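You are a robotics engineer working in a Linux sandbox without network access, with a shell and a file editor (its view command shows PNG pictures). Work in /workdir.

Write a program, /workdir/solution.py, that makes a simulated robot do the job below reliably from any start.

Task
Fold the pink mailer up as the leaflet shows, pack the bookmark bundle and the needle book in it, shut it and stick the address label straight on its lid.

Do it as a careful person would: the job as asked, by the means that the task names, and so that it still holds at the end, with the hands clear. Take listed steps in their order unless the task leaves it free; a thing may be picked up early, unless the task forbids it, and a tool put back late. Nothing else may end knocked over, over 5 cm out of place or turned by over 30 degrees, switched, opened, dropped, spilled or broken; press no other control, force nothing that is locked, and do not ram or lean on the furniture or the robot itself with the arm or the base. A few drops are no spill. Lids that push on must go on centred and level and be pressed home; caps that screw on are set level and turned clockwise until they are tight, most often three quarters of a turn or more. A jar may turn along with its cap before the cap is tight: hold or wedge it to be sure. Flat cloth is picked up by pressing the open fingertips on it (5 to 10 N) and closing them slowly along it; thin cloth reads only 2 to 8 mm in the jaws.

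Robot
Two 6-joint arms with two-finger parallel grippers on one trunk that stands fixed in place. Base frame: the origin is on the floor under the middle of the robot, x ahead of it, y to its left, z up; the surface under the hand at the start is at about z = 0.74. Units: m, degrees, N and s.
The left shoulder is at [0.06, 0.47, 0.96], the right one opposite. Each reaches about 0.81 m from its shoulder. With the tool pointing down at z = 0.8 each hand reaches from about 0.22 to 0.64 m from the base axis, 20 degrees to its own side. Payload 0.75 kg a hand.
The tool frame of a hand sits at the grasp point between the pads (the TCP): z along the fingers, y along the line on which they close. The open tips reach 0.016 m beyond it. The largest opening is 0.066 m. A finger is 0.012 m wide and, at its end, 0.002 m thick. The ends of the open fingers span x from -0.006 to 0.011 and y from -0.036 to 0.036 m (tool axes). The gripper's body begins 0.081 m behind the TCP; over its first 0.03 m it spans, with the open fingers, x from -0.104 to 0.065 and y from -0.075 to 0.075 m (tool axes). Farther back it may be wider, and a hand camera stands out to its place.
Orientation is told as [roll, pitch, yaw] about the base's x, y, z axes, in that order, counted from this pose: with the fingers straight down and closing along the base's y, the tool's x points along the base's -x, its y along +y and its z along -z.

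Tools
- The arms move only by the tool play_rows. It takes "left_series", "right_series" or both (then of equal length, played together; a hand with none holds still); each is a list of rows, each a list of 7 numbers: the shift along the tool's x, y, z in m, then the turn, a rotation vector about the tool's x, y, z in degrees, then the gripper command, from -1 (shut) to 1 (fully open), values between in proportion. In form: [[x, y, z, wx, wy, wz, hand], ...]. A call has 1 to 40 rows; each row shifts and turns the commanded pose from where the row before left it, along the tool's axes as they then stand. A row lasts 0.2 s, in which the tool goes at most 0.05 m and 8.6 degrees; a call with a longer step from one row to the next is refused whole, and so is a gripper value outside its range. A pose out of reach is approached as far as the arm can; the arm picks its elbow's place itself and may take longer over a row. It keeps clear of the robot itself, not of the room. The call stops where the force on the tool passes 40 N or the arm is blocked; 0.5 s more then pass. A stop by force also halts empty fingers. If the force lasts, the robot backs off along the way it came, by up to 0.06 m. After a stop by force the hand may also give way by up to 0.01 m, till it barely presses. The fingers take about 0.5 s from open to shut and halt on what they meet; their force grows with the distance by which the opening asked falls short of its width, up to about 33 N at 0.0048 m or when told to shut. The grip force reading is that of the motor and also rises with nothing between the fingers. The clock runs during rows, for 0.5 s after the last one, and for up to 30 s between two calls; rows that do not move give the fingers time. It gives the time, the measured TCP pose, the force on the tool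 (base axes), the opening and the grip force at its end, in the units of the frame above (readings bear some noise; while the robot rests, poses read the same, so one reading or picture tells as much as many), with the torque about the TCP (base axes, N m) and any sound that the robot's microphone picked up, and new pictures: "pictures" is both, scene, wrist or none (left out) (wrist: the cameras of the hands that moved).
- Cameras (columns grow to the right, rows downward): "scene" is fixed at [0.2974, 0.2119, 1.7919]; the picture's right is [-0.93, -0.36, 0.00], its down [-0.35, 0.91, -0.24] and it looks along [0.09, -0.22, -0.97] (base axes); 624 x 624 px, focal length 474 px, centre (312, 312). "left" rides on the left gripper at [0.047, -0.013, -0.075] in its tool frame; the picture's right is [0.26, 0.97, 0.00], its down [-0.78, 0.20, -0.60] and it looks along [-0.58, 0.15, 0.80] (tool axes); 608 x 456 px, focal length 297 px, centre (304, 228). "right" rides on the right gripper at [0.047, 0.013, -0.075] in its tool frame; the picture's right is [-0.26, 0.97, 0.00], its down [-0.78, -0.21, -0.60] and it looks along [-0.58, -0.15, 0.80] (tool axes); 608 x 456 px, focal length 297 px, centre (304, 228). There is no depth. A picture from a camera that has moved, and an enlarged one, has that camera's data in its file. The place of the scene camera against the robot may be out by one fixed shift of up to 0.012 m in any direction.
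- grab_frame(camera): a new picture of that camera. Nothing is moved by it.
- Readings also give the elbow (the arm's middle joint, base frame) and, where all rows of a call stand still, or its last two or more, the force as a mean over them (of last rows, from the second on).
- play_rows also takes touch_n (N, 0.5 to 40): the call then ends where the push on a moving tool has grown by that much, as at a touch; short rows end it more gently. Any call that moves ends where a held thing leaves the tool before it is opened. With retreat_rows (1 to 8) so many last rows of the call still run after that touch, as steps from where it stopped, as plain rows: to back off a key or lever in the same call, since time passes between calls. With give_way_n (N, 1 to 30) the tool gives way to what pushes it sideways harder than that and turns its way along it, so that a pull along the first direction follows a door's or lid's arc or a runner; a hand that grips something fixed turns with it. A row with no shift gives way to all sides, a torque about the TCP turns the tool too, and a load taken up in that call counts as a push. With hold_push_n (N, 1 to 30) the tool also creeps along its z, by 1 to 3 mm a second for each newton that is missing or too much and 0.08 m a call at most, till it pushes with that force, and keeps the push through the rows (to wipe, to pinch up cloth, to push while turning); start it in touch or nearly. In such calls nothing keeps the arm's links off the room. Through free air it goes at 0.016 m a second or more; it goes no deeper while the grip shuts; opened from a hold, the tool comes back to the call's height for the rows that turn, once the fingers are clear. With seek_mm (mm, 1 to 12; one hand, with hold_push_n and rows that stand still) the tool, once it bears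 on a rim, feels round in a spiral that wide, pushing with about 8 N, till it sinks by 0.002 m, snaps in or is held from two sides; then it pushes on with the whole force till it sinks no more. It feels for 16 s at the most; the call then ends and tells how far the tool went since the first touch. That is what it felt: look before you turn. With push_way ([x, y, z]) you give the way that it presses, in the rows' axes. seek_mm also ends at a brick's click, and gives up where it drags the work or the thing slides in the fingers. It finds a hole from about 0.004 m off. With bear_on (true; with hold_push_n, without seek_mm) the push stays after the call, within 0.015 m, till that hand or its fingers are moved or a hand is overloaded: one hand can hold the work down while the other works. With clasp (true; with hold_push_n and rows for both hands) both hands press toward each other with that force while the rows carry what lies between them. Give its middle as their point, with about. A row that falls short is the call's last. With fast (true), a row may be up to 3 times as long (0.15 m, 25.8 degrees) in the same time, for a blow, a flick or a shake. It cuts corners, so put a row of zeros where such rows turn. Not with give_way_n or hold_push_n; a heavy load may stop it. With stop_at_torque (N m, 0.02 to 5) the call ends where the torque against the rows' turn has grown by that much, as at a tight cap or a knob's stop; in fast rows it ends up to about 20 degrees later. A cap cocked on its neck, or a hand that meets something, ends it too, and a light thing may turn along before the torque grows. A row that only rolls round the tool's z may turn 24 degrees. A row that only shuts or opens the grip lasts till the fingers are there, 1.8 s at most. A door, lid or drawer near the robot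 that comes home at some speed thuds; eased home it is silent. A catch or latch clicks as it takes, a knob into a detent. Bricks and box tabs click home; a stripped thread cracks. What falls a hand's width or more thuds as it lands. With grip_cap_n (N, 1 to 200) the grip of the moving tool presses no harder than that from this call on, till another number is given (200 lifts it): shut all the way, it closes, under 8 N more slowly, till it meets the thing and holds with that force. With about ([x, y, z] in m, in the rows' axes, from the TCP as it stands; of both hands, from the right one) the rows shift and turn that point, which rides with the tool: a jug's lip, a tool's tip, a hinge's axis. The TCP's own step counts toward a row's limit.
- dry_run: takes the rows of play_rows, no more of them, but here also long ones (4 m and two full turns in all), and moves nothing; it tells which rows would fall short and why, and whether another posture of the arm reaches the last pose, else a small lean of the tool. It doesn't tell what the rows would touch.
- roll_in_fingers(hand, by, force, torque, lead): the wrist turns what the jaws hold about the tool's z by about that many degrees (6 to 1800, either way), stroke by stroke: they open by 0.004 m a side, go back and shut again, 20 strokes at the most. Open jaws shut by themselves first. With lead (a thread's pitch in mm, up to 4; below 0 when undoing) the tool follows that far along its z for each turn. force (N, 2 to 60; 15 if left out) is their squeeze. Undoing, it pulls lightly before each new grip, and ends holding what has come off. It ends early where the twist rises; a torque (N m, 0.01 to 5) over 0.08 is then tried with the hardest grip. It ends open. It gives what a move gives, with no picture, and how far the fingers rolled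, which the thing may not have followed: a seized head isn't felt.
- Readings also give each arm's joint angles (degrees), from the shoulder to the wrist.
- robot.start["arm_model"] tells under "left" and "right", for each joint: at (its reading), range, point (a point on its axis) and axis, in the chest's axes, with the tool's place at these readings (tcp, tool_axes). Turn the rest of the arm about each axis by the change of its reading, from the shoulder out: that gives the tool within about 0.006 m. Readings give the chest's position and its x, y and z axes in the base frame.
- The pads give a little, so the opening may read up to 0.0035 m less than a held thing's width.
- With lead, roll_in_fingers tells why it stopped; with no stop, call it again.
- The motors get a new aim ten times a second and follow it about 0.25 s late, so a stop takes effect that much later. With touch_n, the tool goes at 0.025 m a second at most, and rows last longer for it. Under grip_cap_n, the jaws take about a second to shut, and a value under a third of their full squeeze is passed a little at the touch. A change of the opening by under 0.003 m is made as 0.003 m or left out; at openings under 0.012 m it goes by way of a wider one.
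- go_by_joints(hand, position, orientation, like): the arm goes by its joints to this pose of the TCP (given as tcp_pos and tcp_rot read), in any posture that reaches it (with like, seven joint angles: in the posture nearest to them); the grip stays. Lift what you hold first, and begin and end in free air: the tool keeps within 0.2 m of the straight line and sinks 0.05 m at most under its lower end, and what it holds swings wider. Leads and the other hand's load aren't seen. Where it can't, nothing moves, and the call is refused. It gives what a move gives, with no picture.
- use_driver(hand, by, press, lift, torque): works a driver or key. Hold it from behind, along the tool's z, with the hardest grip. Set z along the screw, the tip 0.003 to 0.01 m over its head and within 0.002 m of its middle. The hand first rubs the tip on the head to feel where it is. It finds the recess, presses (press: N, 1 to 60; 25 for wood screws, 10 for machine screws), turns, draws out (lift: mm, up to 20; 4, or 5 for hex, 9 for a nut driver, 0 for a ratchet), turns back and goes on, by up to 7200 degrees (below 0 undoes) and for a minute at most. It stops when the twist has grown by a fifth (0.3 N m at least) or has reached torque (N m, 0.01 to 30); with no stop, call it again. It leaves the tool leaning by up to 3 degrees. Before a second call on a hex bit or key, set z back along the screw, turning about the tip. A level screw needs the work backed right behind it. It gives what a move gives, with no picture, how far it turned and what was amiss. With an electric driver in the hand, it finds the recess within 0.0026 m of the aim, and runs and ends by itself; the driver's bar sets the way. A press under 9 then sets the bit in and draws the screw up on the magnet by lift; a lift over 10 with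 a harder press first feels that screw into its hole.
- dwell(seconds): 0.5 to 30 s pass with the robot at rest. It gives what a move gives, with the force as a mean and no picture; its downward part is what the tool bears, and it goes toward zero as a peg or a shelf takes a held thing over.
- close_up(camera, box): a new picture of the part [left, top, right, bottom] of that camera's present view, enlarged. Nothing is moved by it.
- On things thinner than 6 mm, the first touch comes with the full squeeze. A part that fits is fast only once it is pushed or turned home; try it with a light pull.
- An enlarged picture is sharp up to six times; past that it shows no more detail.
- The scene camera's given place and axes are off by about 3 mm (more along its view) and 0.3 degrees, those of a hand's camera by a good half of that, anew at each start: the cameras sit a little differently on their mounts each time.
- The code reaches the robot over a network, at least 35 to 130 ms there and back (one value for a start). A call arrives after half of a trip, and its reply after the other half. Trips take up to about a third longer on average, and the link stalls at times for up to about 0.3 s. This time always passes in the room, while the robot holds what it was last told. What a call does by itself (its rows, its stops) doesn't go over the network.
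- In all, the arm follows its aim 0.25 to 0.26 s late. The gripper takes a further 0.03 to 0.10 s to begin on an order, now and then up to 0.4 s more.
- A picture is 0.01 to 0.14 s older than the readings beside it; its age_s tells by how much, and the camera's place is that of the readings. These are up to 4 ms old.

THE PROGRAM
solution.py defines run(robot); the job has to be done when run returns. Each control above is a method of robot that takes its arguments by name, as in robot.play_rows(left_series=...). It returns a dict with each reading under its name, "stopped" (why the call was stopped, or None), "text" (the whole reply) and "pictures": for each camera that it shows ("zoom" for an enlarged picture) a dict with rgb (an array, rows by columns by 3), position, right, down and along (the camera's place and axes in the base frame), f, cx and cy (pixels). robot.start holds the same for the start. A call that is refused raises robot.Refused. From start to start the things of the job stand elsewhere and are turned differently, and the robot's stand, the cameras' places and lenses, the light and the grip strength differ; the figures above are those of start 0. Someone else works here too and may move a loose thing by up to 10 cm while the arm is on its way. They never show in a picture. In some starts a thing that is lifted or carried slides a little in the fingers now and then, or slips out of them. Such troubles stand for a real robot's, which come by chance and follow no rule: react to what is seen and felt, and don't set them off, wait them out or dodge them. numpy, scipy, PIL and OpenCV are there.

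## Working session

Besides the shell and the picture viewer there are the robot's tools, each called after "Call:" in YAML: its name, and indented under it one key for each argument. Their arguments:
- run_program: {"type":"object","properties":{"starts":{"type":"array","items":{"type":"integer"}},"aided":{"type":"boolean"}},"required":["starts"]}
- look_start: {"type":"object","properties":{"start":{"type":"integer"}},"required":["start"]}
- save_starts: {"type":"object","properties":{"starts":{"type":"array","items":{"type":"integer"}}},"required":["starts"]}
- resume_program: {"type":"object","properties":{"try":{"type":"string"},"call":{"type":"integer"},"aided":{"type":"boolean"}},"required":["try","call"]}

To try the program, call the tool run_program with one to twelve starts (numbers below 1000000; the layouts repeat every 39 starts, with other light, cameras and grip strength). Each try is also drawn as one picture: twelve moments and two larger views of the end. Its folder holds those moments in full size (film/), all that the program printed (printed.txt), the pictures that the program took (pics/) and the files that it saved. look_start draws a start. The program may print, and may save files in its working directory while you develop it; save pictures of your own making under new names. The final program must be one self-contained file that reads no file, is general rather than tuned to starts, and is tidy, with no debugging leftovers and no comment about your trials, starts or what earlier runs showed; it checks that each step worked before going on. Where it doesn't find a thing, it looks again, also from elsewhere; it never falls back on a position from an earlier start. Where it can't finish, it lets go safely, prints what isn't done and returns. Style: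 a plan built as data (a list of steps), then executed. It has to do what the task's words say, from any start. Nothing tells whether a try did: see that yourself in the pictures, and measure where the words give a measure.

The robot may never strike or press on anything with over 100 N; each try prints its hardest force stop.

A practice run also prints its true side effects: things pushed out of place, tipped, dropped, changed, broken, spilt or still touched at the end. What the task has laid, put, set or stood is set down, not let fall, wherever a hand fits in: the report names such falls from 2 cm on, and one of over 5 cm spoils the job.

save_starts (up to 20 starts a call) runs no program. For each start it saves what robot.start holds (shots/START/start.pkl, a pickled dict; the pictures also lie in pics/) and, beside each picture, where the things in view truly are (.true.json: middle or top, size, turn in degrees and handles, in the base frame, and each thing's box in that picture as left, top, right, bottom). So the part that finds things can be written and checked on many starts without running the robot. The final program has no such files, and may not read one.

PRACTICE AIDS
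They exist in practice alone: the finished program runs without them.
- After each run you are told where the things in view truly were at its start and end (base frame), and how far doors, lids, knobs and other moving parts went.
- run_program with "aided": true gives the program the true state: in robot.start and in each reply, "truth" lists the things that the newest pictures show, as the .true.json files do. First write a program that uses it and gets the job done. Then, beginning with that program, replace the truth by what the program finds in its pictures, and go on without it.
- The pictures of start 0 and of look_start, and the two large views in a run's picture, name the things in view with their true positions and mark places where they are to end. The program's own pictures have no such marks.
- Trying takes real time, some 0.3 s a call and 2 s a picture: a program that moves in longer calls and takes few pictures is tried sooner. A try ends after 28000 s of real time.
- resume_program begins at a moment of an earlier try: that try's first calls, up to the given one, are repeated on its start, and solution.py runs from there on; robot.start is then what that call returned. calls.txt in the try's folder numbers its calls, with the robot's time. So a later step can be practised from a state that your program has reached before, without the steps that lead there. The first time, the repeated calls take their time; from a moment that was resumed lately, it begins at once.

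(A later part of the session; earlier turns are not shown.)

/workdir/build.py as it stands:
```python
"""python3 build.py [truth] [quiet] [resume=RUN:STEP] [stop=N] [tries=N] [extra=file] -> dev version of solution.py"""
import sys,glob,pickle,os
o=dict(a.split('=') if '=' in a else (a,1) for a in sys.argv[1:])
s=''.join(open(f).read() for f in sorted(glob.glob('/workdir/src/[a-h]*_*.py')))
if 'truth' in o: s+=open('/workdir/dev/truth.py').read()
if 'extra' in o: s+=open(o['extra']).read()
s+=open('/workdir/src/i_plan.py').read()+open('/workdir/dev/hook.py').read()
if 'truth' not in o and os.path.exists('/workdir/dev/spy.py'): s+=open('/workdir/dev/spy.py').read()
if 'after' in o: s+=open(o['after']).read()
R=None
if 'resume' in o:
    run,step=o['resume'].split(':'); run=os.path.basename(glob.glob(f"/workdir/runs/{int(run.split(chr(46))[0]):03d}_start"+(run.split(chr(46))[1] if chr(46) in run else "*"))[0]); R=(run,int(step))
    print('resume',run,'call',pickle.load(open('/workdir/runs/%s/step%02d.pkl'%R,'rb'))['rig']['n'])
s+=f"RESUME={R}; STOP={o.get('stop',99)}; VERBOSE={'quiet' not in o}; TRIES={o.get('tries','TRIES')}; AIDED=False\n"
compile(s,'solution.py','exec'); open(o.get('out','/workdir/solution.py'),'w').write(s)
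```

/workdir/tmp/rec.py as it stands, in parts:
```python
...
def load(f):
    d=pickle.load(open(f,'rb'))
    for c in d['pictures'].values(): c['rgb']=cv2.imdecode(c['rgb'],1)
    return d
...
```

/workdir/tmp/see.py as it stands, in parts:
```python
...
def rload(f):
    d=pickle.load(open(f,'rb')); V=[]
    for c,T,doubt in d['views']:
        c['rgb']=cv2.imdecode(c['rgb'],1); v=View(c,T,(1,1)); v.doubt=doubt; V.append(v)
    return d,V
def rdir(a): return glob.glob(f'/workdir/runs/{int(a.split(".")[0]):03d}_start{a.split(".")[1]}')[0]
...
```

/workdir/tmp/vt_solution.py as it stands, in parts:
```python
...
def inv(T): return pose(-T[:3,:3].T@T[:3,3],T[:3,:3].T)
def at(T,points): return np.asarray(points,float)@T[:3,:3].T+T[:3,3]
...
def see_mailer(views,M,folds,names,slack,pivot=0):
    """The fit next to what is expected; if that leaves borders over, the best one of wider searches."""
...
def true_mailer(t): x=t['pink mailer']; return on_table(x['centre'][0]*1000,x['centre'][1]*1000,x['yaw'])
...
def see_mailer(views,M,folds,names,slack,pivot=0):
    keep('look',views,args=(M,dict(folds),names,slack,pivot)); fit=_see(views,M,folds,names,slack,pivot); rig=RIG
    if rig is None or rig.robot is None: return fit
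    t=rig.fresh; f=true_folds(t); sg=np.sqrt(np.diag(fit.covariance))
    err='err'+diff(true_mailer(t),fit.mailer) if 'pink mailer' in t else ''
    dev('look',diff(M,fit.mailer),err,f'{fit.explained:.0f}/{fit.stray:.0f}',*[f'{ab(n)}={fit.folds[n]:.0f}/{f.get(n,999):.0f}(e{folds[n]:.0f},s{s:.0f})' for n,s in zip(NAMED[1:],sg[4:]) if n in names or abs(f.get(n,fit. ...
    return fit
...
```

View /workdir/tmp/sheet.png

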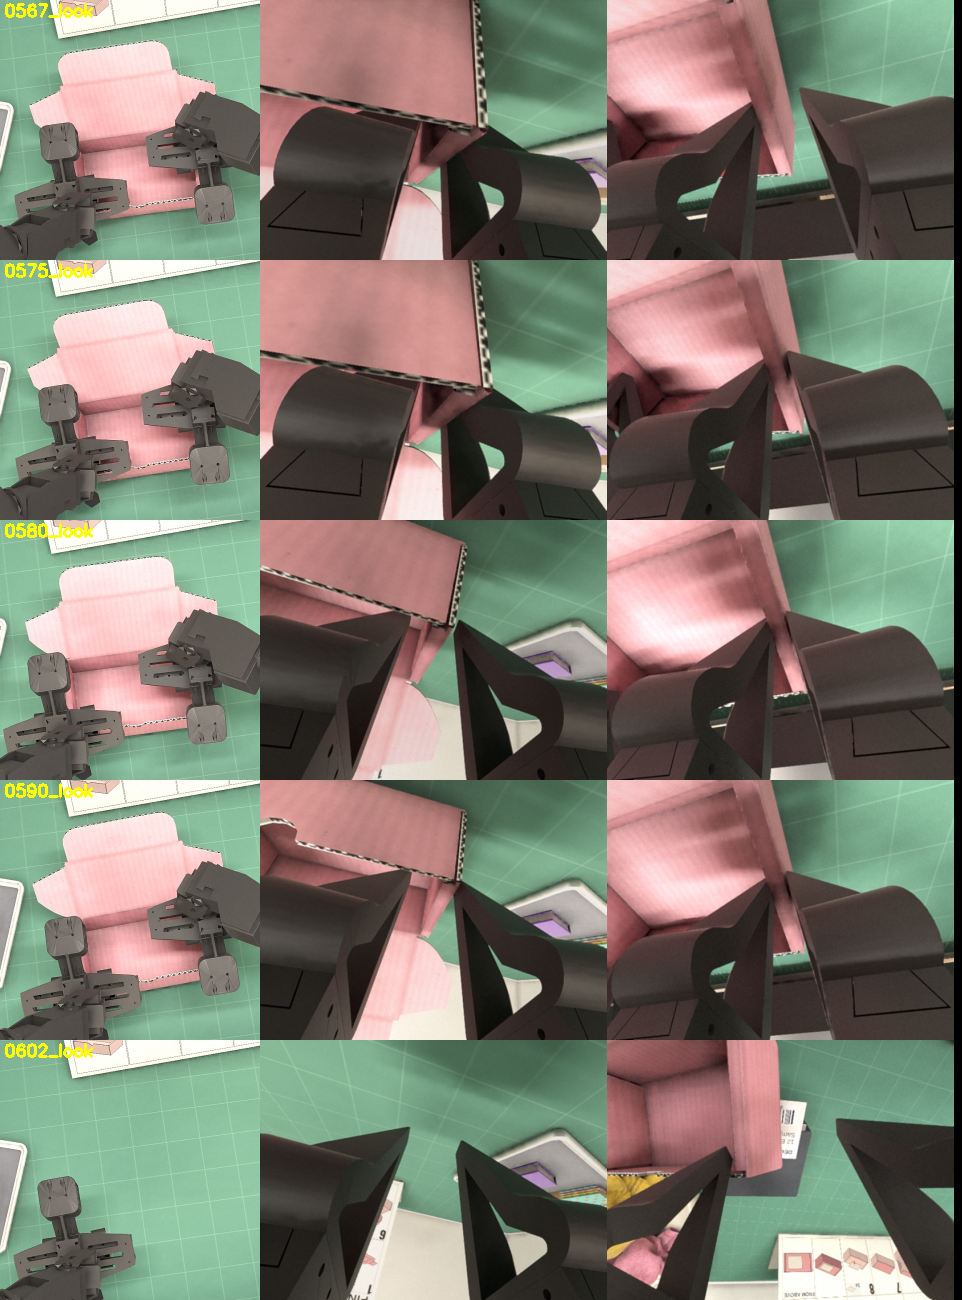

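```bash
cd /workdir/tmp; cat vt.py | head -60; cat ../dev/spy.py | head -80
```

```text
import sys,os; os.environ['OMP_NUM_THREADS']=os.environ['OPENBLAS_NUM_THREADS']='1'; sys.path.insert(0,'/workdir/tmp'); from rec import load
import glob,pickle,numpy as np,subprocess,time,cv2
cv2.setNumThreads(1); np.set_printoptions(suppress=True,linewidth=170,precision=1)
subprocess.run(['python3','/workdir/build.py','out=/workdir/tmp/vt_solution.py']+([] if os.path.exists('/workdir/dev/spy.py') else ['truth']))
G={}; exec(compile(open('/workdir/tmp/vt_solution.py').read(),'/workdir/tmp/vt_solution.py','exec'),G); globals().update({k:v for k,v in G.items() if k[0]!='_'})
def rec(f):
    d=load(f); rig=restore(None,d); rig.scene['rgb']=np.zeros((624,624,3),'u1'); return rig,d
def views_of(rig,d): return [scene_view(rig,c) if n=='scene' else hand_view(rig.arm[n],c) for n,c in d['pictures'].items()]
def tstate(rig):
    """true pose (refined from the panels' middles) and angles"""
    t=rig.fresh; f=true_folds(t)
    if 'pink mailer' not in t: return None,f
    M=true_mailer(t)
    for a,b in(('left outer wall','right outer wall'),('left front ear','right front ear')):
        a,b=t.get('pink mailer '+a),t.get('pink mailer '+b)
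        if a and b and abs(a['now']-b['now'])<1:
            v=np.subtract(b['centre'],a['centre']); return on_table(M[0,3],M[1,3],(yaw_of(M)+2*atan2d(v[1],v[0]))/3),f
    return M,f
def draw(views,d,fit,h=456):
    out=[]; frames=panel_frames(fit.mailer,fit.folds)
    for v,c,T in zip(views,d['pictures'].values(),fit.cameras):
        im=(c['rgb'][...,::-1]*.7).astype('u1').copy(); seen,P,W,O=visible_edges(frames,T[:3,3]); u,s=v.project(P,T); m=match(v,T,frames,1)
        for p in u[(s>0)&(np.abs(u).max(1)<1e4)]: cv2.circle(im,tuple(p.round().astype(int).tolist()),1,(255,255,0),-1)
        for p,ok,g in zip(v.pixels,m.near&(np.abs(m.miss)<2),v.on_mat&(v.gaps<4)): cv2.circle(im,tuple(p.round().astype(int).tolist()),1,(0,255,255) if ok else (0,0,255) if g else (255,0,0),-1)
        out.append(cv2.resize(im,None,fx=h/im.shape[0],fy=h/im.shape[0],interpolation=cv2.INTER_AREA))
    out=np.hstack(out); return np.pad(out,((0,0),(0,max(0,4*h-out.shape[1])),(0,0)))[:,:4*h]
def scene_cal(run):
    f=f'/workdir/tmp/cal_{run}.pkl'
    if not os.path.exists(f):
        rig,d=rec(glob.glob(f'/workdir/runs/{run}/rec_*_things.pkl')[0]); v=View(d['pictures']['scene'],rig.scene_pose,(8,.4))
        fit=fit_mailer([v],rig.mailer,rig.folds,[.01]*19,25); pickle.dump(fit.cameras[0],open(f,'wb')); print(run,'cal',(inv(rig.scene_pose)@fit.cameras[0])[:3,3],round(fit.explained),round(fit.stray))
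    return pickle.load(open(f,'rb'))
def pivot_of(rig): return sum(90*SIDE[h] for h,a in rig.arm.items() if a.holds=='wall')
def runs_(pat='07[59]'): return [os.path.basename(x) for x in sorted(glob.glob(f'/workdir/runs/{pat}_*'))]
# ---------------------------------------------------------------- dev: records what vision saw and compares it with the truth
_view_init=View.__init__
def _view_init2(s,picture,T,doubt): _view_init(s,picture,T,doubt); s.picture=picture
View.__init__=_view_init2
def keep(kind,views,**k):
    rig=RIG
    if rig is None or rig.robot is None: return
    rig.kept=getattr(rig,'kept',0)+1
    pickle.dump(dict(kind=kind,step=rig.step,n=rig.n,truth=dict(rig.fresh),views=[(dict(v.picture,rgb=cv2.imencode('.png',v.picture['rgb'],[cv2.IMWRITE_PNG_COMPRESSION,1])[1]),v.T,v.doubt) for v in views],**k),open(f'rec_{rig.n:04d}_{kind}.pkl','wb'))
_see,_look,_thing,_camera,_blank=see_mailer,look,search_thing,fit_camera,find_blank
def see_mailer(views,M,folds,names,slack,pivot=0):
    keep('look',views,args=(M,dict(folds),names,slack,pivot)); fit=_see(views,M,folds,names,slack,pivot); rig=RIG
    if rig is None or rig.robot is None: return fit
    t=rig.fresh; f=true_folds(t); sg=np.sqrt(np.diag(fit.covariance))
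    err='err'+diff(true_mailer(t),fit.mailer) if 'pink mailer' in t else ''
    dev('look',diff(M,fit.mailer),err,f'{fit.explained:.0f}/{fit.stray:.0f}',*[f'{ab(n)}={fit.folds[n]:.0f}/{f.get(n,999):.0f}(e{folds[n]:.0f},s{s:.0f})' for n,s in zip(NAMED[1:],sg[4:]) if n in names or abs(f.get(n,fit.folds[n])-fit.folds[n])>12 or abs(fit.folds[n]-folds[n])>12])
    return fit
def search_thing(views,name,T,extent,turn):
    keep('thing',views,args=(name,T,extent,turn)); F,seen=_thing(views,name,T,extent,turn)
    if RIG is None or RIG.robot is None: return F,seen
    x=RIG.fresh.get({'label':'address label','feeder':'address label','tray':'white order tray'}.get(name,name))
    if x: dev('thing',name,'err'+diff(true_pose(x),F),'z%.0f'%(x['centre'][2]*1000),x.get('tilt',''))
    return F,seen
def fit_camera(view,M,folds,doubt,start):
    keep(f'cal{getattr(RIG,"kept",0)}',[view],args=(M,dict(folds),doubt,start)); return _camera(view,M,folds,doubt,start)
```

```bash
cd /workdir; cat src/e_vision.py
```

```text
## Pictures
def camera_pose(picture):
    axes=np.c_[picture['right'],picture['down'],picture['along']]; return pose(np.array(picture['position'])*1000,Rotation.from_matrix(axes).as_matrix())
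def shrunk(mask,size): return cv2.erode(mask.astype('u1'),np.ones((size,size),'u1'))>0
def colour_masks(rgb):
    """Tells the colours of the job apart, after taking out the cast that the green mat shows."""
    rgb=cv2.GaussianBlur(rgb.astype('f4'),(0,0),.8); red,green,blue=np.log(rgb+12).transpose(2,0,1); light=rgb.max(2); rosy=red+blue-2*green; warm=red-blue
    mat=(rosy<-np.interp(light,[35,60,110],[.55,.3,.2]))&(green-red>.09)
    if mat.mean()>.02: warm-=np.clip(np.median(warm[mat])+.12,-.12,.12)
    pink=(rosy>np.interp(light,[40,110,160,250],[.4,.2,.12,.06]))&(warm>.2*rosy-.05); tan=(warm>np.interp(light,[200,250],[.17,.08]))&(rosy<.03)&(light>95)
    white=(light>np.clip(1.25*np.median(light[mat]) if mat.any() else 0,150,225))&(np.abs(rosy)<.14)&(np.abs(warm)<.13)&~pink
    return {'any':light>=0,'light':light,'rosy':rosy,'pink':pink,'green':mat,'pale':(light>130)&~pink&~mat,'white':white,'tan':tan,'purple':(rosy>.35)&(warm<0)&(light>50),'dark':(light<140)&~mat&~pink,'not green':~mat,
            'bright':5*green}
class View:
    """A picture, the pose of its camera with the doubt about it, and the borders of all that is pink."""
    def __init__(s,picture,T,doubt):
        s.T=T; s.doubt=np.repeat(doubt,3); s.f=picture['f']; s.centre=np.array([picture['cx'],picture['cy']])-.5; s.masks=colour_masks(picture['rgb']); pink=s.masks['pink']
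        s.masks['mat']=shrunk(s.masks['green'],5); s.masks['solid']=shrunk(pink,3)|shrunk(s.masks['green'],3)|shrunk(s.masks['pale'],7)
        borders=cv2.findContours(pink.astype('u1'),cv2.RETR_LIST,cv2.CHAIN_APPROX_NONE)[0]; pixels=np.vstack([np.zeros((1,2),int)]+[x[::3,0] for x in borders if len(x)>90])
        down,right=np.gradient(cv2.GaussianBlur(pink.astype('f4'),(0,0),1.8)); normals=-np.stack([right,down],2)[pixels[:,1],pixels[:,0]]; sharp=np.linalg.norm(normals,axis=1)
        normals/=sharp[:,None]+1e-9; beyond=pixels[:,None]+normals[:,None]*np.arange(2,32)[:,None]; solid=s.has('solid',beyond); first=solid.argmax(1)
        contrast=s.has('rosy',pixels-4*normals)-s.has('rosy',beyond[:,:4]).min(1); good=solid.any(1)&(sharp>.09)&s.has('pink',pixels-4*normals)&(contrast>.1)
        s.pixels,s.normals,s.gaps=(pixels+.8*normals)[good],normals[good],first[good]  # gaps: how wide the cut edge looks
        behind=beyond[np.arange(len(first)),first]; s.on_mat=(s.has('green',behind)&(s.has('light',behind)<s.has('light',pixels-4*normals)))[good]
    def project(s,points,T=None):
        """The pixels of these points, and how many mm a pixel spans at each; that is 0 behind the camera."""
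        local=at(inv(s.T if T is None else T),points); span=np.where(local[...,2]>15,local[...,2]/s.f,0)
        return local[...,:2]/np.maximum(span,1e-4)[...,None]+np.where(span>0,0,1e6)[...,None]+s.centre,span
    def has(s,colour,pixels):
        mask=s.masks[colour]; column,row=np.moveaxis(np.clip(pixels+.5,-1,1e4).astype(int),-1,0); inside=(pixels.min(-1)>=0)&(column<mask.shape[1])&(row<mask.shape[0])
        return mask[row*inside,column*inside]*inside
    def shows(s,colour,points): return s.has(colour,s.project(points)[0])
    def project_edges(s,points,ways,outward,T=None):
        """The pixels of points on edges, the spans of these pixels, and the normals that point out of the card."""
        pixels,span=s.project(points,T); normals=(s.project(points+.1*ways,T)[0]-pixels)[...,::-1]*[1,-1]
        normals*=np.sign((normals*(s.project(points+.1*outward,T)[0]-pixels)).sum(-1,keepdims=True))/(np.linalg.norm(normals,axis=-1,keepdims=True)+1e-9)
        return pixels,span,normals
def hand_view(arm,picture):
    mounted=inv(fk(arm.h,arm.q))@camera_pose(picture); return View(picture,fk(arm.h,arm.q+arm.offset)@mounted@arm.mount,(1.5,.4))
def scene_view(rig,picture): return View(picture,rig.scene_pose,(.5,.03))
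def view_from(rig,h): return hand_view(rig.arm[h],rig.call('grab_frame',camera=h)['pictures'][h])
def take_views(rig,points,hands=HANDS):
    """New pictures from the scene camera, zoomed in on the points, and from these hands."""
    local=at(inv(rig.scene_pose),points); pixels=local[:,:2]/local[:,2:]*rig.scene['f']+[rig.scene['cx'],rig.scene['cy']]; size=np.array(rig.scene['rgb'].shape[1::-1])
    box=np.r_[np.clip(pixels.min(0)-25,0,size-110),np.clip(pixels.max(0)+25,110,size)]; picture=rig.call('close_up',camera='scene',box=box.astype(int).tolist())['pictures']['zoom']
    return [scene_view(rig,picture)]+[view_from(rig,h) for h in hands]
## Seeing the mailer
NAMED=list(PANELS)
def lineage(name): return [] if name is None else [*lineage(PANELS[name][0]),name]
CARRIES=np.array([[a in lineage(b) for b in NAMED] for a in NAMED])  # which panels turn with each crease
def crease_range(name):
    ranges={'ear':(-80,168),'lid':(-75,92),'outer':(-4,100),'top':(-4,112),'inner':(-4,112),'tuck':(-10,130),'wing':(-10,165)}
    return ranges.get(name.split()[-1],(-4,165))
def panel_edges():
    """Points along all edges, the way along and the way out at each, its panel, and whether it lies on a crease."""
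    parts=[]
    for number,(name,(_,hinge,way,polygon)) in enumerate(PANELS.items()):
        points,ways=outline(polygon,2.5); outward=ways[:,::-1]*[1,-1]*np.sign(cv2.contourArea(np.array(polygon,'f4'),True))
        def on_crease(hinge,way): return (np.abs((points-hinge)@way)<1.5)&(np.abs(ways@way)<.1)
        own=~np.any([on_crease(*panel[1:3]) for panel in PANELS.values() if panel[0]==name]+[np.zeros(len(points),bool)],0); zero=np.zeros(len(points))
        parts.append(np.c_[points,zero+THICK/2,ways,zero,outward,zero,zero+number,on_crease(hinge,way) if way else zero][own])
    parts=np.vstack(parts); return parts[:,:3],parts[:,3:6],parts[:,6:9],parts[:,9].astype(int),parts[:,10]>0
EDGE,EDGE_WAY,EDGE_OUT,EDGE_PANEL,ON_CREASE=panel_edges()
PARENT=np.array([NAMED.index(panel[0] or 'base') for panel in PANELS.values()])
def panel_map():
    chart=np.full((600,600),255,'u1')
    for number,panel in enumerate(PANELS.values()): cv2.fillPoly(chart,[np.round(np.array(panel[3])+300).astype('i4')],number)
    return chart
PANEL_MAP=panel_map()
def panel_frames(M,folds): return np.array([M@folded(name,folds) for name in NAMED])
def visible_edges(frames,eye):
    """The edges that an eye sees: which ones they are, their points, ways along and ways out."""
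    R,origin=frames[:,:3,:3],frames[:,:3,3]; eyes=np.einsum('pji,pj->pi',R,eye-origin)-THICK/2*EZ; facing=np.sign(eyes[:,2])
    face=EDGE+np.outer(facing[EDGE_PANEL]*~ON_CREASE,THICK/2*EZ); points,ways,outward=[np.einsum('nij,nj->ni',R[EDGE_PANEL],x) for x in(face,EDGE_WAY,EDGE_OUT)]; points+=origin[EDGE_PANEL]
    rays=(points-eye)@R; share=-eyes[:,2:]/np.where(np.abs(rays[...,2])>1e-6,rays[...,2],1e-6); column,row=np.moveaxis(np.clip(eyes[:,None,:2]+share[...,None]*rays[...,:2]+300.5,0,599).astype(int),-1,0)
    panels=np.arange(len(frames))[:,None]; hidden=(PANEL_MAP[row,column]==panels)&(panels!=EDGE_PANEL)&(share>0)&((1-share)*np.linalg.norm(points-eye,axis=1)>2.5)
    seen=np.flatnonzero(~hidden.any(0)&(~ON_CREASE|(facing!=facing[PARENT])[EDGE_PANEL]))
    return seen,points[seen],ways[seen],outward[seen]
Match=namedtuple('Match','miss near length panel slope')
def match(view,T,frames,reach):
    """Pairs the pink borders of a view with the edges of the model.

    For each border point: how far it misses its edge, whether it is near enough to count, the length of border that it
    stands for, its panel, and how the miss grows with a shift and a turn of that panel.
    """
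    seen,points,ways,outward=visible_edges(frames,T[:3,3]); pixels,span,normals=view.project_edges(points,ways,outward,T); weight=2*reach/max(np.median(span),.15)+6
    distance,pair=cKDTree(np.c_[pixels,weight*normals]).query(np.c_[view.pixels,weight*view.normals]); span,normals,points=span[pair],normals[pair],points[pair]
    miss=((pixels[pair]-view.pixels)*normals).sum(1)*span+THICK/2*ON_CREASE[seen[pair]]
    near=(span>0)&(distance*span<2*reach+3*span+2)&((normals*view.normals).sum(1)>.7)&(view.gaps*span<THICK+4*span+.5)
    slope=np.c_[normals,-((pixels[pair]-view.centre)*normals).sum(1)/view.f]@T[:3,:3].T
    return Match(miss,near,np.minimum(3*span,3),EDGE_PANEL[seen[pair]],np.c_[slope,np.radians(np.cross(points,slope))])
def turn_about(point,axis): return np.r_[np.radians(np.cross(point,axis)),axis]
def disturbed(T,x): return pose(T[:3,3]+x[:3],rotation(x[3:])@T[:3,:3])
Fit=namedtuple('Fit','mailer folds cameras covariance explained stray')
def fit_mailer(views,M,folds,doubt,start=12,pivot=0):
    """Moves and folds the model till its edges lie on the borders in the views.

    doubt is that of x, y, yaw and each crease. A mailer that is held by a wall may also tip about it: pivot is its x.
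    """
    doubt=np.r_[2 if pivot else .05,doubt,*[view.doubt for view in views]]; x=np.zeros(len(doubt)); n=len(NAMED)+3
    free=np.transpose([np.subtract(crease_range(name),folds[name]) for name in NAMED[1:]])
    for reach in[*np.geomspace(start,1,int(3*np.log(start))+2),1,1]:
        mailer=shift(*x[1:3],0)@M@Rz(x[3])@shift(pivot,0,0)@Ry(x[0])@shift(-pivot,0,0); angles={**folds,**{name:folds[name]+turn for name,turn in zip(NAMED[1:],x[4:])}}; frames=panel_frames(mailer,angles)
        cameras=[disturbed(view.T,change) for view,change in zip(views,x[n:].reshape(-1,6))]; matches=[match(view,T,frames,reach) for view,T in zip(views,cameras)]
        motions=[turn_about(at(mailer,pivot*EX),mailer[:3,1]),np.r_[EX,0,0,0],np.r_[EY,0,0,0],turn_about(mailer[:3,3],EZ)]
        motions+=[turn_about(at(F,(*hinge,THICK/2)),F[:3,:2]@[way[1],-way[0]]) for F,(_,hinge,way,_) in zip(frames[1:],list(PANELS.values())[1:])]
        weight=np.diag(doubt**-2.); pull=weight@x
        for i,(m,T) in enumerate(zip(matches,cameras)):
            J=np.zeros((len(m.miss),len(x))); J[:,:n]=m.slope@np.transpose(motions)*CARRIES[[0,0,0,*range(len(NAMED))]][:,m.panel].T
            J[:,n+6*i:n+6*i+6]=-m.slope@np.transpose([np.r_[axis,0,0,0] for axis in np.eye(3)]+[turn_about(T[:3,3],axis) for axis in np.eye(3)])
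            w=m.near*m.length/12/max(reach/2,.7)**2/(1+(m.miss/reach/1.5)**2)**2; weight+=J.T@(w[:,None]*J); pull+=J.T@(w*m.miss)
        over=np.zeros(len(x)); over[4:n]=x[4:n]-np.clip(x[4:n],*free); weight+=np.diag(over!=0); x-=np.linalg.solve(weight,pull+over)
    explained=stray=0
    for view,m in zip(views,matches):
        fits=m.near&(np.abs(m.miss)<2); explained+=m.length@fits; stray+=m.length@(view.on_mat&(view.gaps<4)&~fits)
    return Fit(mailer,angles,cameras,np.linalg.inv(weight),explained,stray)
def search_crease(views,M,folds,name,trust):
    """The angle at which the card beyond a crease best meets the borders left over, and avoids the bare mat."""
    number=NAMED.index(name); frames=panel_frames(M,folds); carried=CARRIES[number]; angles=np.arange(*crease_range(name),3.)
    turns=np.array([M@folded(name,{**folds,name:angle})@inv(frames[number]) for angle in angles]); edges=np.flatnonzero(carried[EDGE_PANEL]&~ON_CREASE)[::2]
    points,ways,outward=[np.einsum('aij,njk,nk->ani',turns[:,:3,:3],frames[EDGE_PANEL[edges],:3,:3],x[edges],optimize=True) for x in(EDGE,EDGE_WAY,EDGE_OUT)]
    points+=np.array([at(T,frames[EDGE_PANEL[edges],:3,3]) for T in turns]); card=np.vstack([at(F,CARD[n][::3]) for F,n,moves in zip(frames,NAMED,carried) if moves]); card=np.array([at(T,card) for T in turns])
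    score=-trust*np.minimum(np.abs(angles-folds[name])/30,1)-(card[...,2]<TABLE-3).sum(1)
    for view in views:
        m=match(view,view.T,frames,2); free=~(m.near&(np.abs(m.miss)<2.5)&~carried[m.panel]); pixels,span,normals=view.project_edges(points,ways,outward)
        distance,pair=cKDTree(np.vstack([view.pixels[free],(-1e3,-1e3)])).query(pixels,distance_upper_bound=40); partner=np.vstack([view.normals[free],np.zeros((2,2))])[pair]
        score+=(np.clip(1.3-np.minimum(distance,99)*span/4,0,1)*((partner*normals).sum(-1)>.9)).sum(1)-view.shows('mat',card).sum(1)
    return angles[np.argmax(score)]
def grid_around(T,*steps):
    """Poses on a grid of shifts and turns about T; steps gives the extent and the pitch for x, y and yaw."""
    x,y,yaw=np.array(np.meshgrid(*[np.arange(-(extent//pitch),extent//pitch+1)*pitch for extent,pitch in steps])).reshape(3,-1)
    grid=np.tile(np.eye(4),(len(x),1,1)); grid[:,0,0]=grid[:,1,1]=cosd(yaw); grid[:,1,0]=sind(yaw); grid[:,0,1]=-sind(yaw); grid[:,0,3]=x; grid[:,1,3]=y
    return T@grid
def placed(poses,points): return points@poses[:,:3,:3].transpose(0,2,1)+poses[:,None,:3,3]
def search_mailer(views,M,folds,extent,turn):
    """The pose near M at which the card covers most pink and least mat."""
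    card=card_points(folds)[::12]
    for steps in([(extent,16)]*2+[(turn,8)],[(16,5)]*2+[(8,2.5)]):
        poses=grid_around(M,*steps); points=placed(poses,card); score=0
        for view in views: pixels=view.project(points)[0]; score+=view.has('pink',pixels).sum(1)-2*view.has('mat',pixels).sum(1)
        M=poses[np.argmax(score)]
    return M
def worth(fit): return fit.explained-fit.stray
def loose_creases(folds):
    """The creases that no locked side holds fast."""
    locked=[side for side in LETTER.values() if folds[side+'outer']>80 and folds[side+'inner']>75]
    return [name for name in NAMED[1:] if 'wing' in name or not(name[:2] in locked or locked and name in('front','back'))]
def see_mailer(views,M,folds,names,slack,pivot=0):
    """The fit next to what is expected; if that leaves borders over, the best one of wider searches."""
    def fitted(M,folds,names,start): return fit_mailer(views,M,folds,[8*slack,8*slack,4*slack]+[15 if name in names else 5 if name in loose_creases(folds) else 1.5 for name in NAMED[1:]],start,pivot)
    def refolded(fit,names,trust):
        for name in names:
            angle=search_crease(views,fit.mailer,fit.folds,name,trust)
            if abs(angle-fit.folds[name])>4 and worth(other:=fitted(fit.mailer,{**fit.folds,name:angle},names,6))>worth(fit)+2*trust: fit=other
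        return fit
    fit=refolded(fitted(M,folds,names,6+4*min(slack,3)),names,4)
    if not is_clean(fit): fit=max(fit,refolded(fitted(search_mailer(views,M,folds,130,40),folds,names,12),names,4),key=worth)
    if not is_clean(fit): fit=refolded(fit,loose_creases(folds),12)
    return fit
def is_clean(fit): return fit.stray<.12*fit.explained
## Seeing the other things
Patch=namedtuple('Patch','colour size depth y',defaults=(0,0))  # the top of a block of one colour
PATCHES={'bookmark bundle':[Patch('tan',(32,46)),Patch('bright',(132,46),16)],'needle book':[Patch('purple',(76,52),16)],'tray':[Patch('not green',(170,230),13)],
         'label':[Patch('white',(90,70))],'feeder':[Patch('white',(90,70)),Patch('dark',(120,118),75,48)]}
CORNERS=np.array([(-1,-1,0),(1,-1,0),(1,1,0),(-1,1,0)])
def around(T,distance): return at(T,distance*CORNERS)
def outline_seen(view,poses,name,inset):
    """For each pose of a thing, the share of its outline along which its colour is seen inside and not outside."""
    shares=[]
    for colour,size,depth,y in PATCHES[name]:
        points,ways=outline(CORNERS[:,:2]*size/2+[0,y],min(size)/(3 if inset>5 else 9)); inward=ways[:,::-1]*[-1,1]
        inside,outside=[[view.project(placed(poses,np.c_[points+d*inward,np.full(len(points),z)]))[0] for z in {0,-depth}] for d in(inset,-inset)]
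        shown=[view.has(colour,np.array(pixels)).min(0) for pixels in(inside,outside)]
        shares.append((np.clip(1.*shown[0]-shown[1],-1,1)*view.has('any',np.array(inside+outside)).all(0)).mean(1))
    return np.mean(shares,0)
def search_thing(views,name,T,extent,turn):
    """The pose in the plane of T at which the views best show a thing's top, and how much of its outline is seen."""
    for reach,angle,pitch,step in((extent,turn,8,10),(10,10,2.5,2.5),(3,3,.75,.75)):
        poses=grid_around(T,(reach,pitch),(reach,pitch),(angle,step)); scores=sum(outline_seen(view,poses,name,max(.8*pitch,1.2)) for view in views)
        best=inv(T)@(poses[np.argmax(scores)] if pitch>5 else np.average(poses,0,np.exp((scores-scores.max())/.02))); T=T@shift(*best[:2,3],0)@Rz(yaw_of(best))
    return T,max(outline_seen(view,T[None],name,3)[0] for view in views)
```

```bash
cd /workdir/tmp; cat > y1.py <<'E'
from see import *
R=rdir(sys.argv[1])
for n in sys.argv[2:]:
    f=min(glob.glob(R+'/rec_*look*'),key=lambda f:abs(int(f.split('rec_')[1][:4])-int(n))); d,V=rload(f); t=d['truth']
    print(f[-13:]); M=true_mailer(t) if 'pink mailer' in t else None
    for k,v in t.items():
        if k in('pink mailer','pink mailer right wall top','pink mailer left wall top','pink mailer right outer wall'): print('  ',k,np.array(v['centre'])*1000,v.get('tilt'),v.get('now'))
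    fit=see_mailer(V,*d['args'])
    print('   fit tilt',np.degrees(np.arcsin(fit.mailer[2,0])))
    for v,c in zip(V[1:],fit.cameras[1:]): print('   cam',at(inv(fit.mailer),v.T[:3,3]),'->',at(inv(fit.mailer),c[:3,3]))
E
python3 y1.py 87.23 549 567 575 580 590; grep -n "" ../runs/087_start23/calls.txt | sed -n '560,566p'; grep -h "unsettled\|down.*True" ../runs/087_start*/log.txt
```

```text
0549_look.pkl
   pink mailer [362.  10. 747.] 4 None
   pink mailer left wall top [363. 102. 800.] None 95.7
   pink mailer right wall top [ 360. -128.  794.] None 1.4
   pink mailer right outer wall [ 360. -103.  773.] None 36.6
   fit tilt 3.563401884440723
   cam [-75.7 -87.5  80.3] -> [-76.  -87.9  81.3]
   cam [269.2  40.8 129.4] -> [269.   40.9 129.6]
0567_look.pkl
   pink mailer [359.  11. 752.] 7 None
   pink mailer right wall top [356. -69. 822.] None 79.3
   pink mailer left wall top [363. 104. 800.] None 94.8
   pink mailer right outer wall [356. -76. 792.] None 89.6
   fit tilt 6.7859535182207775
   cam [-70.  -87.2  78.6] -> [-70.4 -87.5  79.7]
   cam [114.6  43.1 134.4] -> [115.   43.1 134.5]
0575_look.pkl
   pink mailer [354.   4. 757.] 10 None
   pink mailer right wall top [353. -72. 832.] None 74.8
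   pink mailer left wall top [357.  99. 800.] None 94.9
   pink mailer right outer wall [352. -81. 802.] None 89.7
   fit tilt 9.769700796699764
   cam [-68.1 -86.9  78.3] -> [-68.5 -87.3  79.5]
   cam [113.3  42.3 135.2] -> [113.6  42.7 134.8]
0580_look.pkl
   pink mailer [349.  13. 770.] 1 None
   pink mailer right wall top [349. -74. 831.] None 85.4
   pink mailer left wall top [350. 101. 829.] None 92.2
   pink mailer right outer wall [349. -78. 801.] None 89.6
   fit tilt -0.0023586647381765163
   cam [ -76.3 -117.6  131.9] -> [ -76.2 -121.5  129.5]
   cam [103.   35.1 166.3] -> [102.6  35.1 166.3]
0590_look.pkl
   pink mailer [363.  19. 764.] 3 None
   pink mailer right wall top [366. -66. 829.] None 81.6
   pink mailer right outer wall [366. -71. 799.] None 89.6
   pink mailer left wall top [360. 109. 818.] None 92.0
   fit tilt -0.00342624072836732
   cam [ -75.6 -124.8  133.4] -> [ -77.2 -123.6  126.3]
   cam [102.5  35.8 164.8] -> [102.3  35.8 164.8]
560:560 784.3 s play_rows
561:561 785.5 s play_rows
562:562 786.9 s play_rows
563:563 787.9 s play_rows
564:564 790.6 s play_rows
565:565 790.7 s close_up
566:566 790.8 s grab_frame
374 589 down 10.4 True lag[ -1  -1 -17] F[-7 -9 26]
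514 774 down 10.9 True lag[  2  -2 -15] F[ 18 -12  19]
408 601 down 10.6 True lag[ -1   0 -15] F[-21 -17  20]
532 757 down 9.9 True lag[  3   0 -10] F[ 15 -11  14]
142 165 unsettled right 3 0.7
398 589 down 10.9 True lag[-2 -2 -8] F[-11 -12  16]
537 764 down 11.0 True lag[  1  -4 -12] F[ 18 -11  15]
422 631 down 8.7 True lag[-1  1 -7] F[-14 -13  19]
573 819 down 10.1 True lag[  1   0 -10] F[21 -7 16]
433 623 down 10.1 True lag[  0  -4 -12] F[-19 -18  16]
562 787 down 9.9 True lag[  3   0 -13] F[ 14 -12  17]
572 797 unsettled right 6 0.9
439 644 down 10.3 True lag[  0  -3 -18] F[ 1  0 24]
569 812 down 10.5 True lag[  2  -2 -13] F[ 5 -4 25]
391 593 down 10.5 True lag[ -2  -2 -14] F[-18 -16  18]
524 767 down 10.8 True lag[  3  -2 -12] F[ 1 -2 19]
489 696 down 10.4 True lag[  0  -4 -11] F[-18 -20  16]
499 705 unsettled left 3 0.6
620 862 down 10.1 True lag[  1  -2 -12] F[ 14 -13  19]
434 657 down 10.5 True lag[  0  -4 -11] F[-18 -19  15]
567 830 down 10.5 True lag[  3  -2 -13] F[ 18 -13  19]
```

```bash
cd /workdir/tmp; cat > y2.py <<'E'
import glob,pickle,sys,numpy as np
for R in sorted(glob.glob('/workdir/runs/'+sys.argv[1])):
    out=[]; last=None
    for f in sorted(glob.glob(R+'/rec_*look*')):
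        d=pickle.load(open(f,'rb')); t=d['truth'].get('pink mailer')
        if t and (d['args'][4] or t.get('tilt',0)>1):
            if d['step']!=last: out.append(f"|{d['step']}{'L' if d['args'][4]<0 else 'R' if d['args'][4]>0 else '-'}:"); last=d['step']
            out.append(f"{t.get('tilt',0)}({t['centre'][2]*1000-741:.0f})")
    print(R[-7:],' '.join(out))
E
python3 y2.py '087_*'
```

```text
start13 |fold the right front ear inL: 2(4) 2(4) 3(5) |fold the right back ear inL: 3(4) 3(4) 2(4) 3(5) |raise the right sideL: 3(5) 2(4) 1(3) 1(3) 2(4) 2(4) 3(5) |roll the right side in and lock itL: 3(5) 2(4) 2(4) 1(1) 1(2) 1(1) |bend the tuck flapL: 1(1) 1(2) 1(2) 1(2) |fold the right wing inL: 1(2) 1(2) 1(3) 1(2) 0(1) 1(2) |fold the left wing inL: 1(2) 1(2) 1(1) 0(1) 0(1) 1(1) |set the mailer out for packingR: 1(1) 0(1)
start18 |fold the right front ear inL: 3(5) 3(5) 2(4) |fold the right back ear inL: 2(4) 2(4) 2(4) 2(4) |raise the right sideL: 2(4) 2(4) 2(3) 2(3) 2(4) 2(4) 3(4) |roll the right side in and lock itL: 3(4) 3(4) 2(3) 2(3) 1(2) |bend the tuck flapL: 1(2) 1(2) 1(2) 0(1) |fold the right wing inL: 0(1) 0(1) 1(1) 0(1) 1(1) |fold the left wing inL: 1(1) 1(1) 2(4) 3(4) 2(3) 3(5) |set the mailer out for packingR: 3(5) 3(5)
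start19 |raise the back wall-: 4(5)
start20 |fold the right front ear inL: 4(6) 4(6) 4(6) |fold the right back ear inL: 4(6) 4(6) 4(6) 3(6) |raise the right sideL: 3(6) 3(6) 3(5) 2(3) 2(3) 3(5) 3(6) 4(7) |roll the right side in and lock itL: 4(7) 0(0) 1(2) 1(1) 1(1) 1(1) |bend the tuck flapL: 1(1) 1(1) 1(2) 1(2) |fold the right wing inL: 1(2) 1(2) 2(3) 2(4) 1(3) 2(4) |fold the left wing inL: 2(4) 2(4) 3(6) 3(6) 2(4) 3(5) |set the mailer out for packingR: 3(5) 3(5)
start22 |stand the front wall up-: 2(3) |fold the right front ear inL: 3(6) 3(6) 4(6) |fold the right back ear inL: 4(6) 4(6) 3(6) 3(6) |raise the right sideL: 3(6) 3(6) 3(6) 3(6) 3(6) 3(6) 3(6) 4(6) |roll the right side in and lock itL: 4(6) 4(7) 3(6) 1(2) 2(3) 1(2) |bend the tuck flapL: 1(2) 1(2) 1(2) 1(2) |fold the right wing inL: 1(2) 1(2) 1(2) 1(2) 1(1) 1(2) |fold the left wing inL: 1(2) 1(2) 3(5) 2(4) 2(3) 2(3) |set the mailer out for packingR: 2(3)
start23 |stand the front wall up-: 2(3) |fold the right front ear inL: 3(5) 3(5) 3(6) |fold the right back ear inL: 3(6) 3(6) 3(6) 3(5) |raise the right sideL: 3(5) 3(5) 2(3) 2(4) 3(6) 3(6) 4(7) |roll the right side in and lock itL: 4(7) 4(6) 7(11) 10(16) 2(34) 3(23) |bend the tuck flap-: 3(23) 3(24) 39(70) 24(82) 29(89) 30(89) 30(90) 33(77) 30(75) 30(74)
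_start4 |fold the right front ear inL: 3(5) 2(4) 2(3) |fold the right back ear inL: 2(3) 2(3) 2(3) 2(3) |raise the right sideL: 2(3) 1(3) 1(2) 1(2) 2(4) 2(4) 2(4) |roll the right side in and lock itL: 2(4) 2(4) 0(1) 0(1) 0(1) |bend the tuck flapL: 0(1) 0(1) 0(1) 0(1) |fold the right wing inL: 0(1) 0(1) 0(1) 0(1) 0(1) |fold the left wing inL: 0(1) 0(1) 1(2) 1(2) 0(1) 1(2) |set the mailer out for packingR: 1(2) 1(2)
_start6 |fold the right front ear inL: 3(4) 3(5) 2(4) |fold the right back ear inL: 2(4) 2(4) 2(4) 2(4) |raise the right sideL: 2(4) 2(4) 1(2) 1(2) 3(4) 3(5) 4(6) |roll the right side in and lock itL: 4(6) 4(6) 1(2) 2(3) 1(2) |bend the tuck flapL: 1(2) 1(2) 2(3) 1(3) |fold the right wing inL: 1(3) 1(3) 2(3) 1(3) 2(4) |fold the left wing inL: 2(4) 2(4) 3(5) 3(5) 2(3) 2(4) |set the mailer out for packingR: 2(4)
_start8 |fold the right front ear inL: 3(5) 3(5) 3(5) |fold the right back ear inL: 3(5) 3(5) 3(5) 3(5) |raise the right sideL: 3(5) 3(4) 2(3) 2(4) 3(5) 3(5) 4(6) |roll the right side in and lock itL: 4(6) 4(6) 2(3) 2(4) 2(3) |bend the tuck flapL: 2(3) 2(3) 3(4) 2(3) |fold the right wing inL: 2(3) 2(3) 2(4) 2(4) 3(5) |fold the left wing inL: 3(5) 3(5) 1(2) 1(2) 0(1) 1(2) |set the mailer out for packingR: 1(1) 1(1)
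_start9 |fold the right front ear inL: 2(3) 2(3) 2(3) |fold the right back ear inL: 2(3) 2(3) 2(3) 1(3) |raise the right sideL: 1(3) 1(3) 1(2) 1(2) 2(4) 2(4) 2(4) |roll the right side in and lock itL: 2(4) 2(4) 0(1) 0(1) 0(1) |bend the tuck flapL: 0(1) 0(1) 0(1) 0(1) |fold the right wing inL: 0(1) 0(1) 0(1) 0(1) 0(1) |fold the left wing inL: 0(1) 0(1) 3(4) 2(4) 1(2) 1(2) |set the mailer out for packingR: 1(2) 2(3)
```

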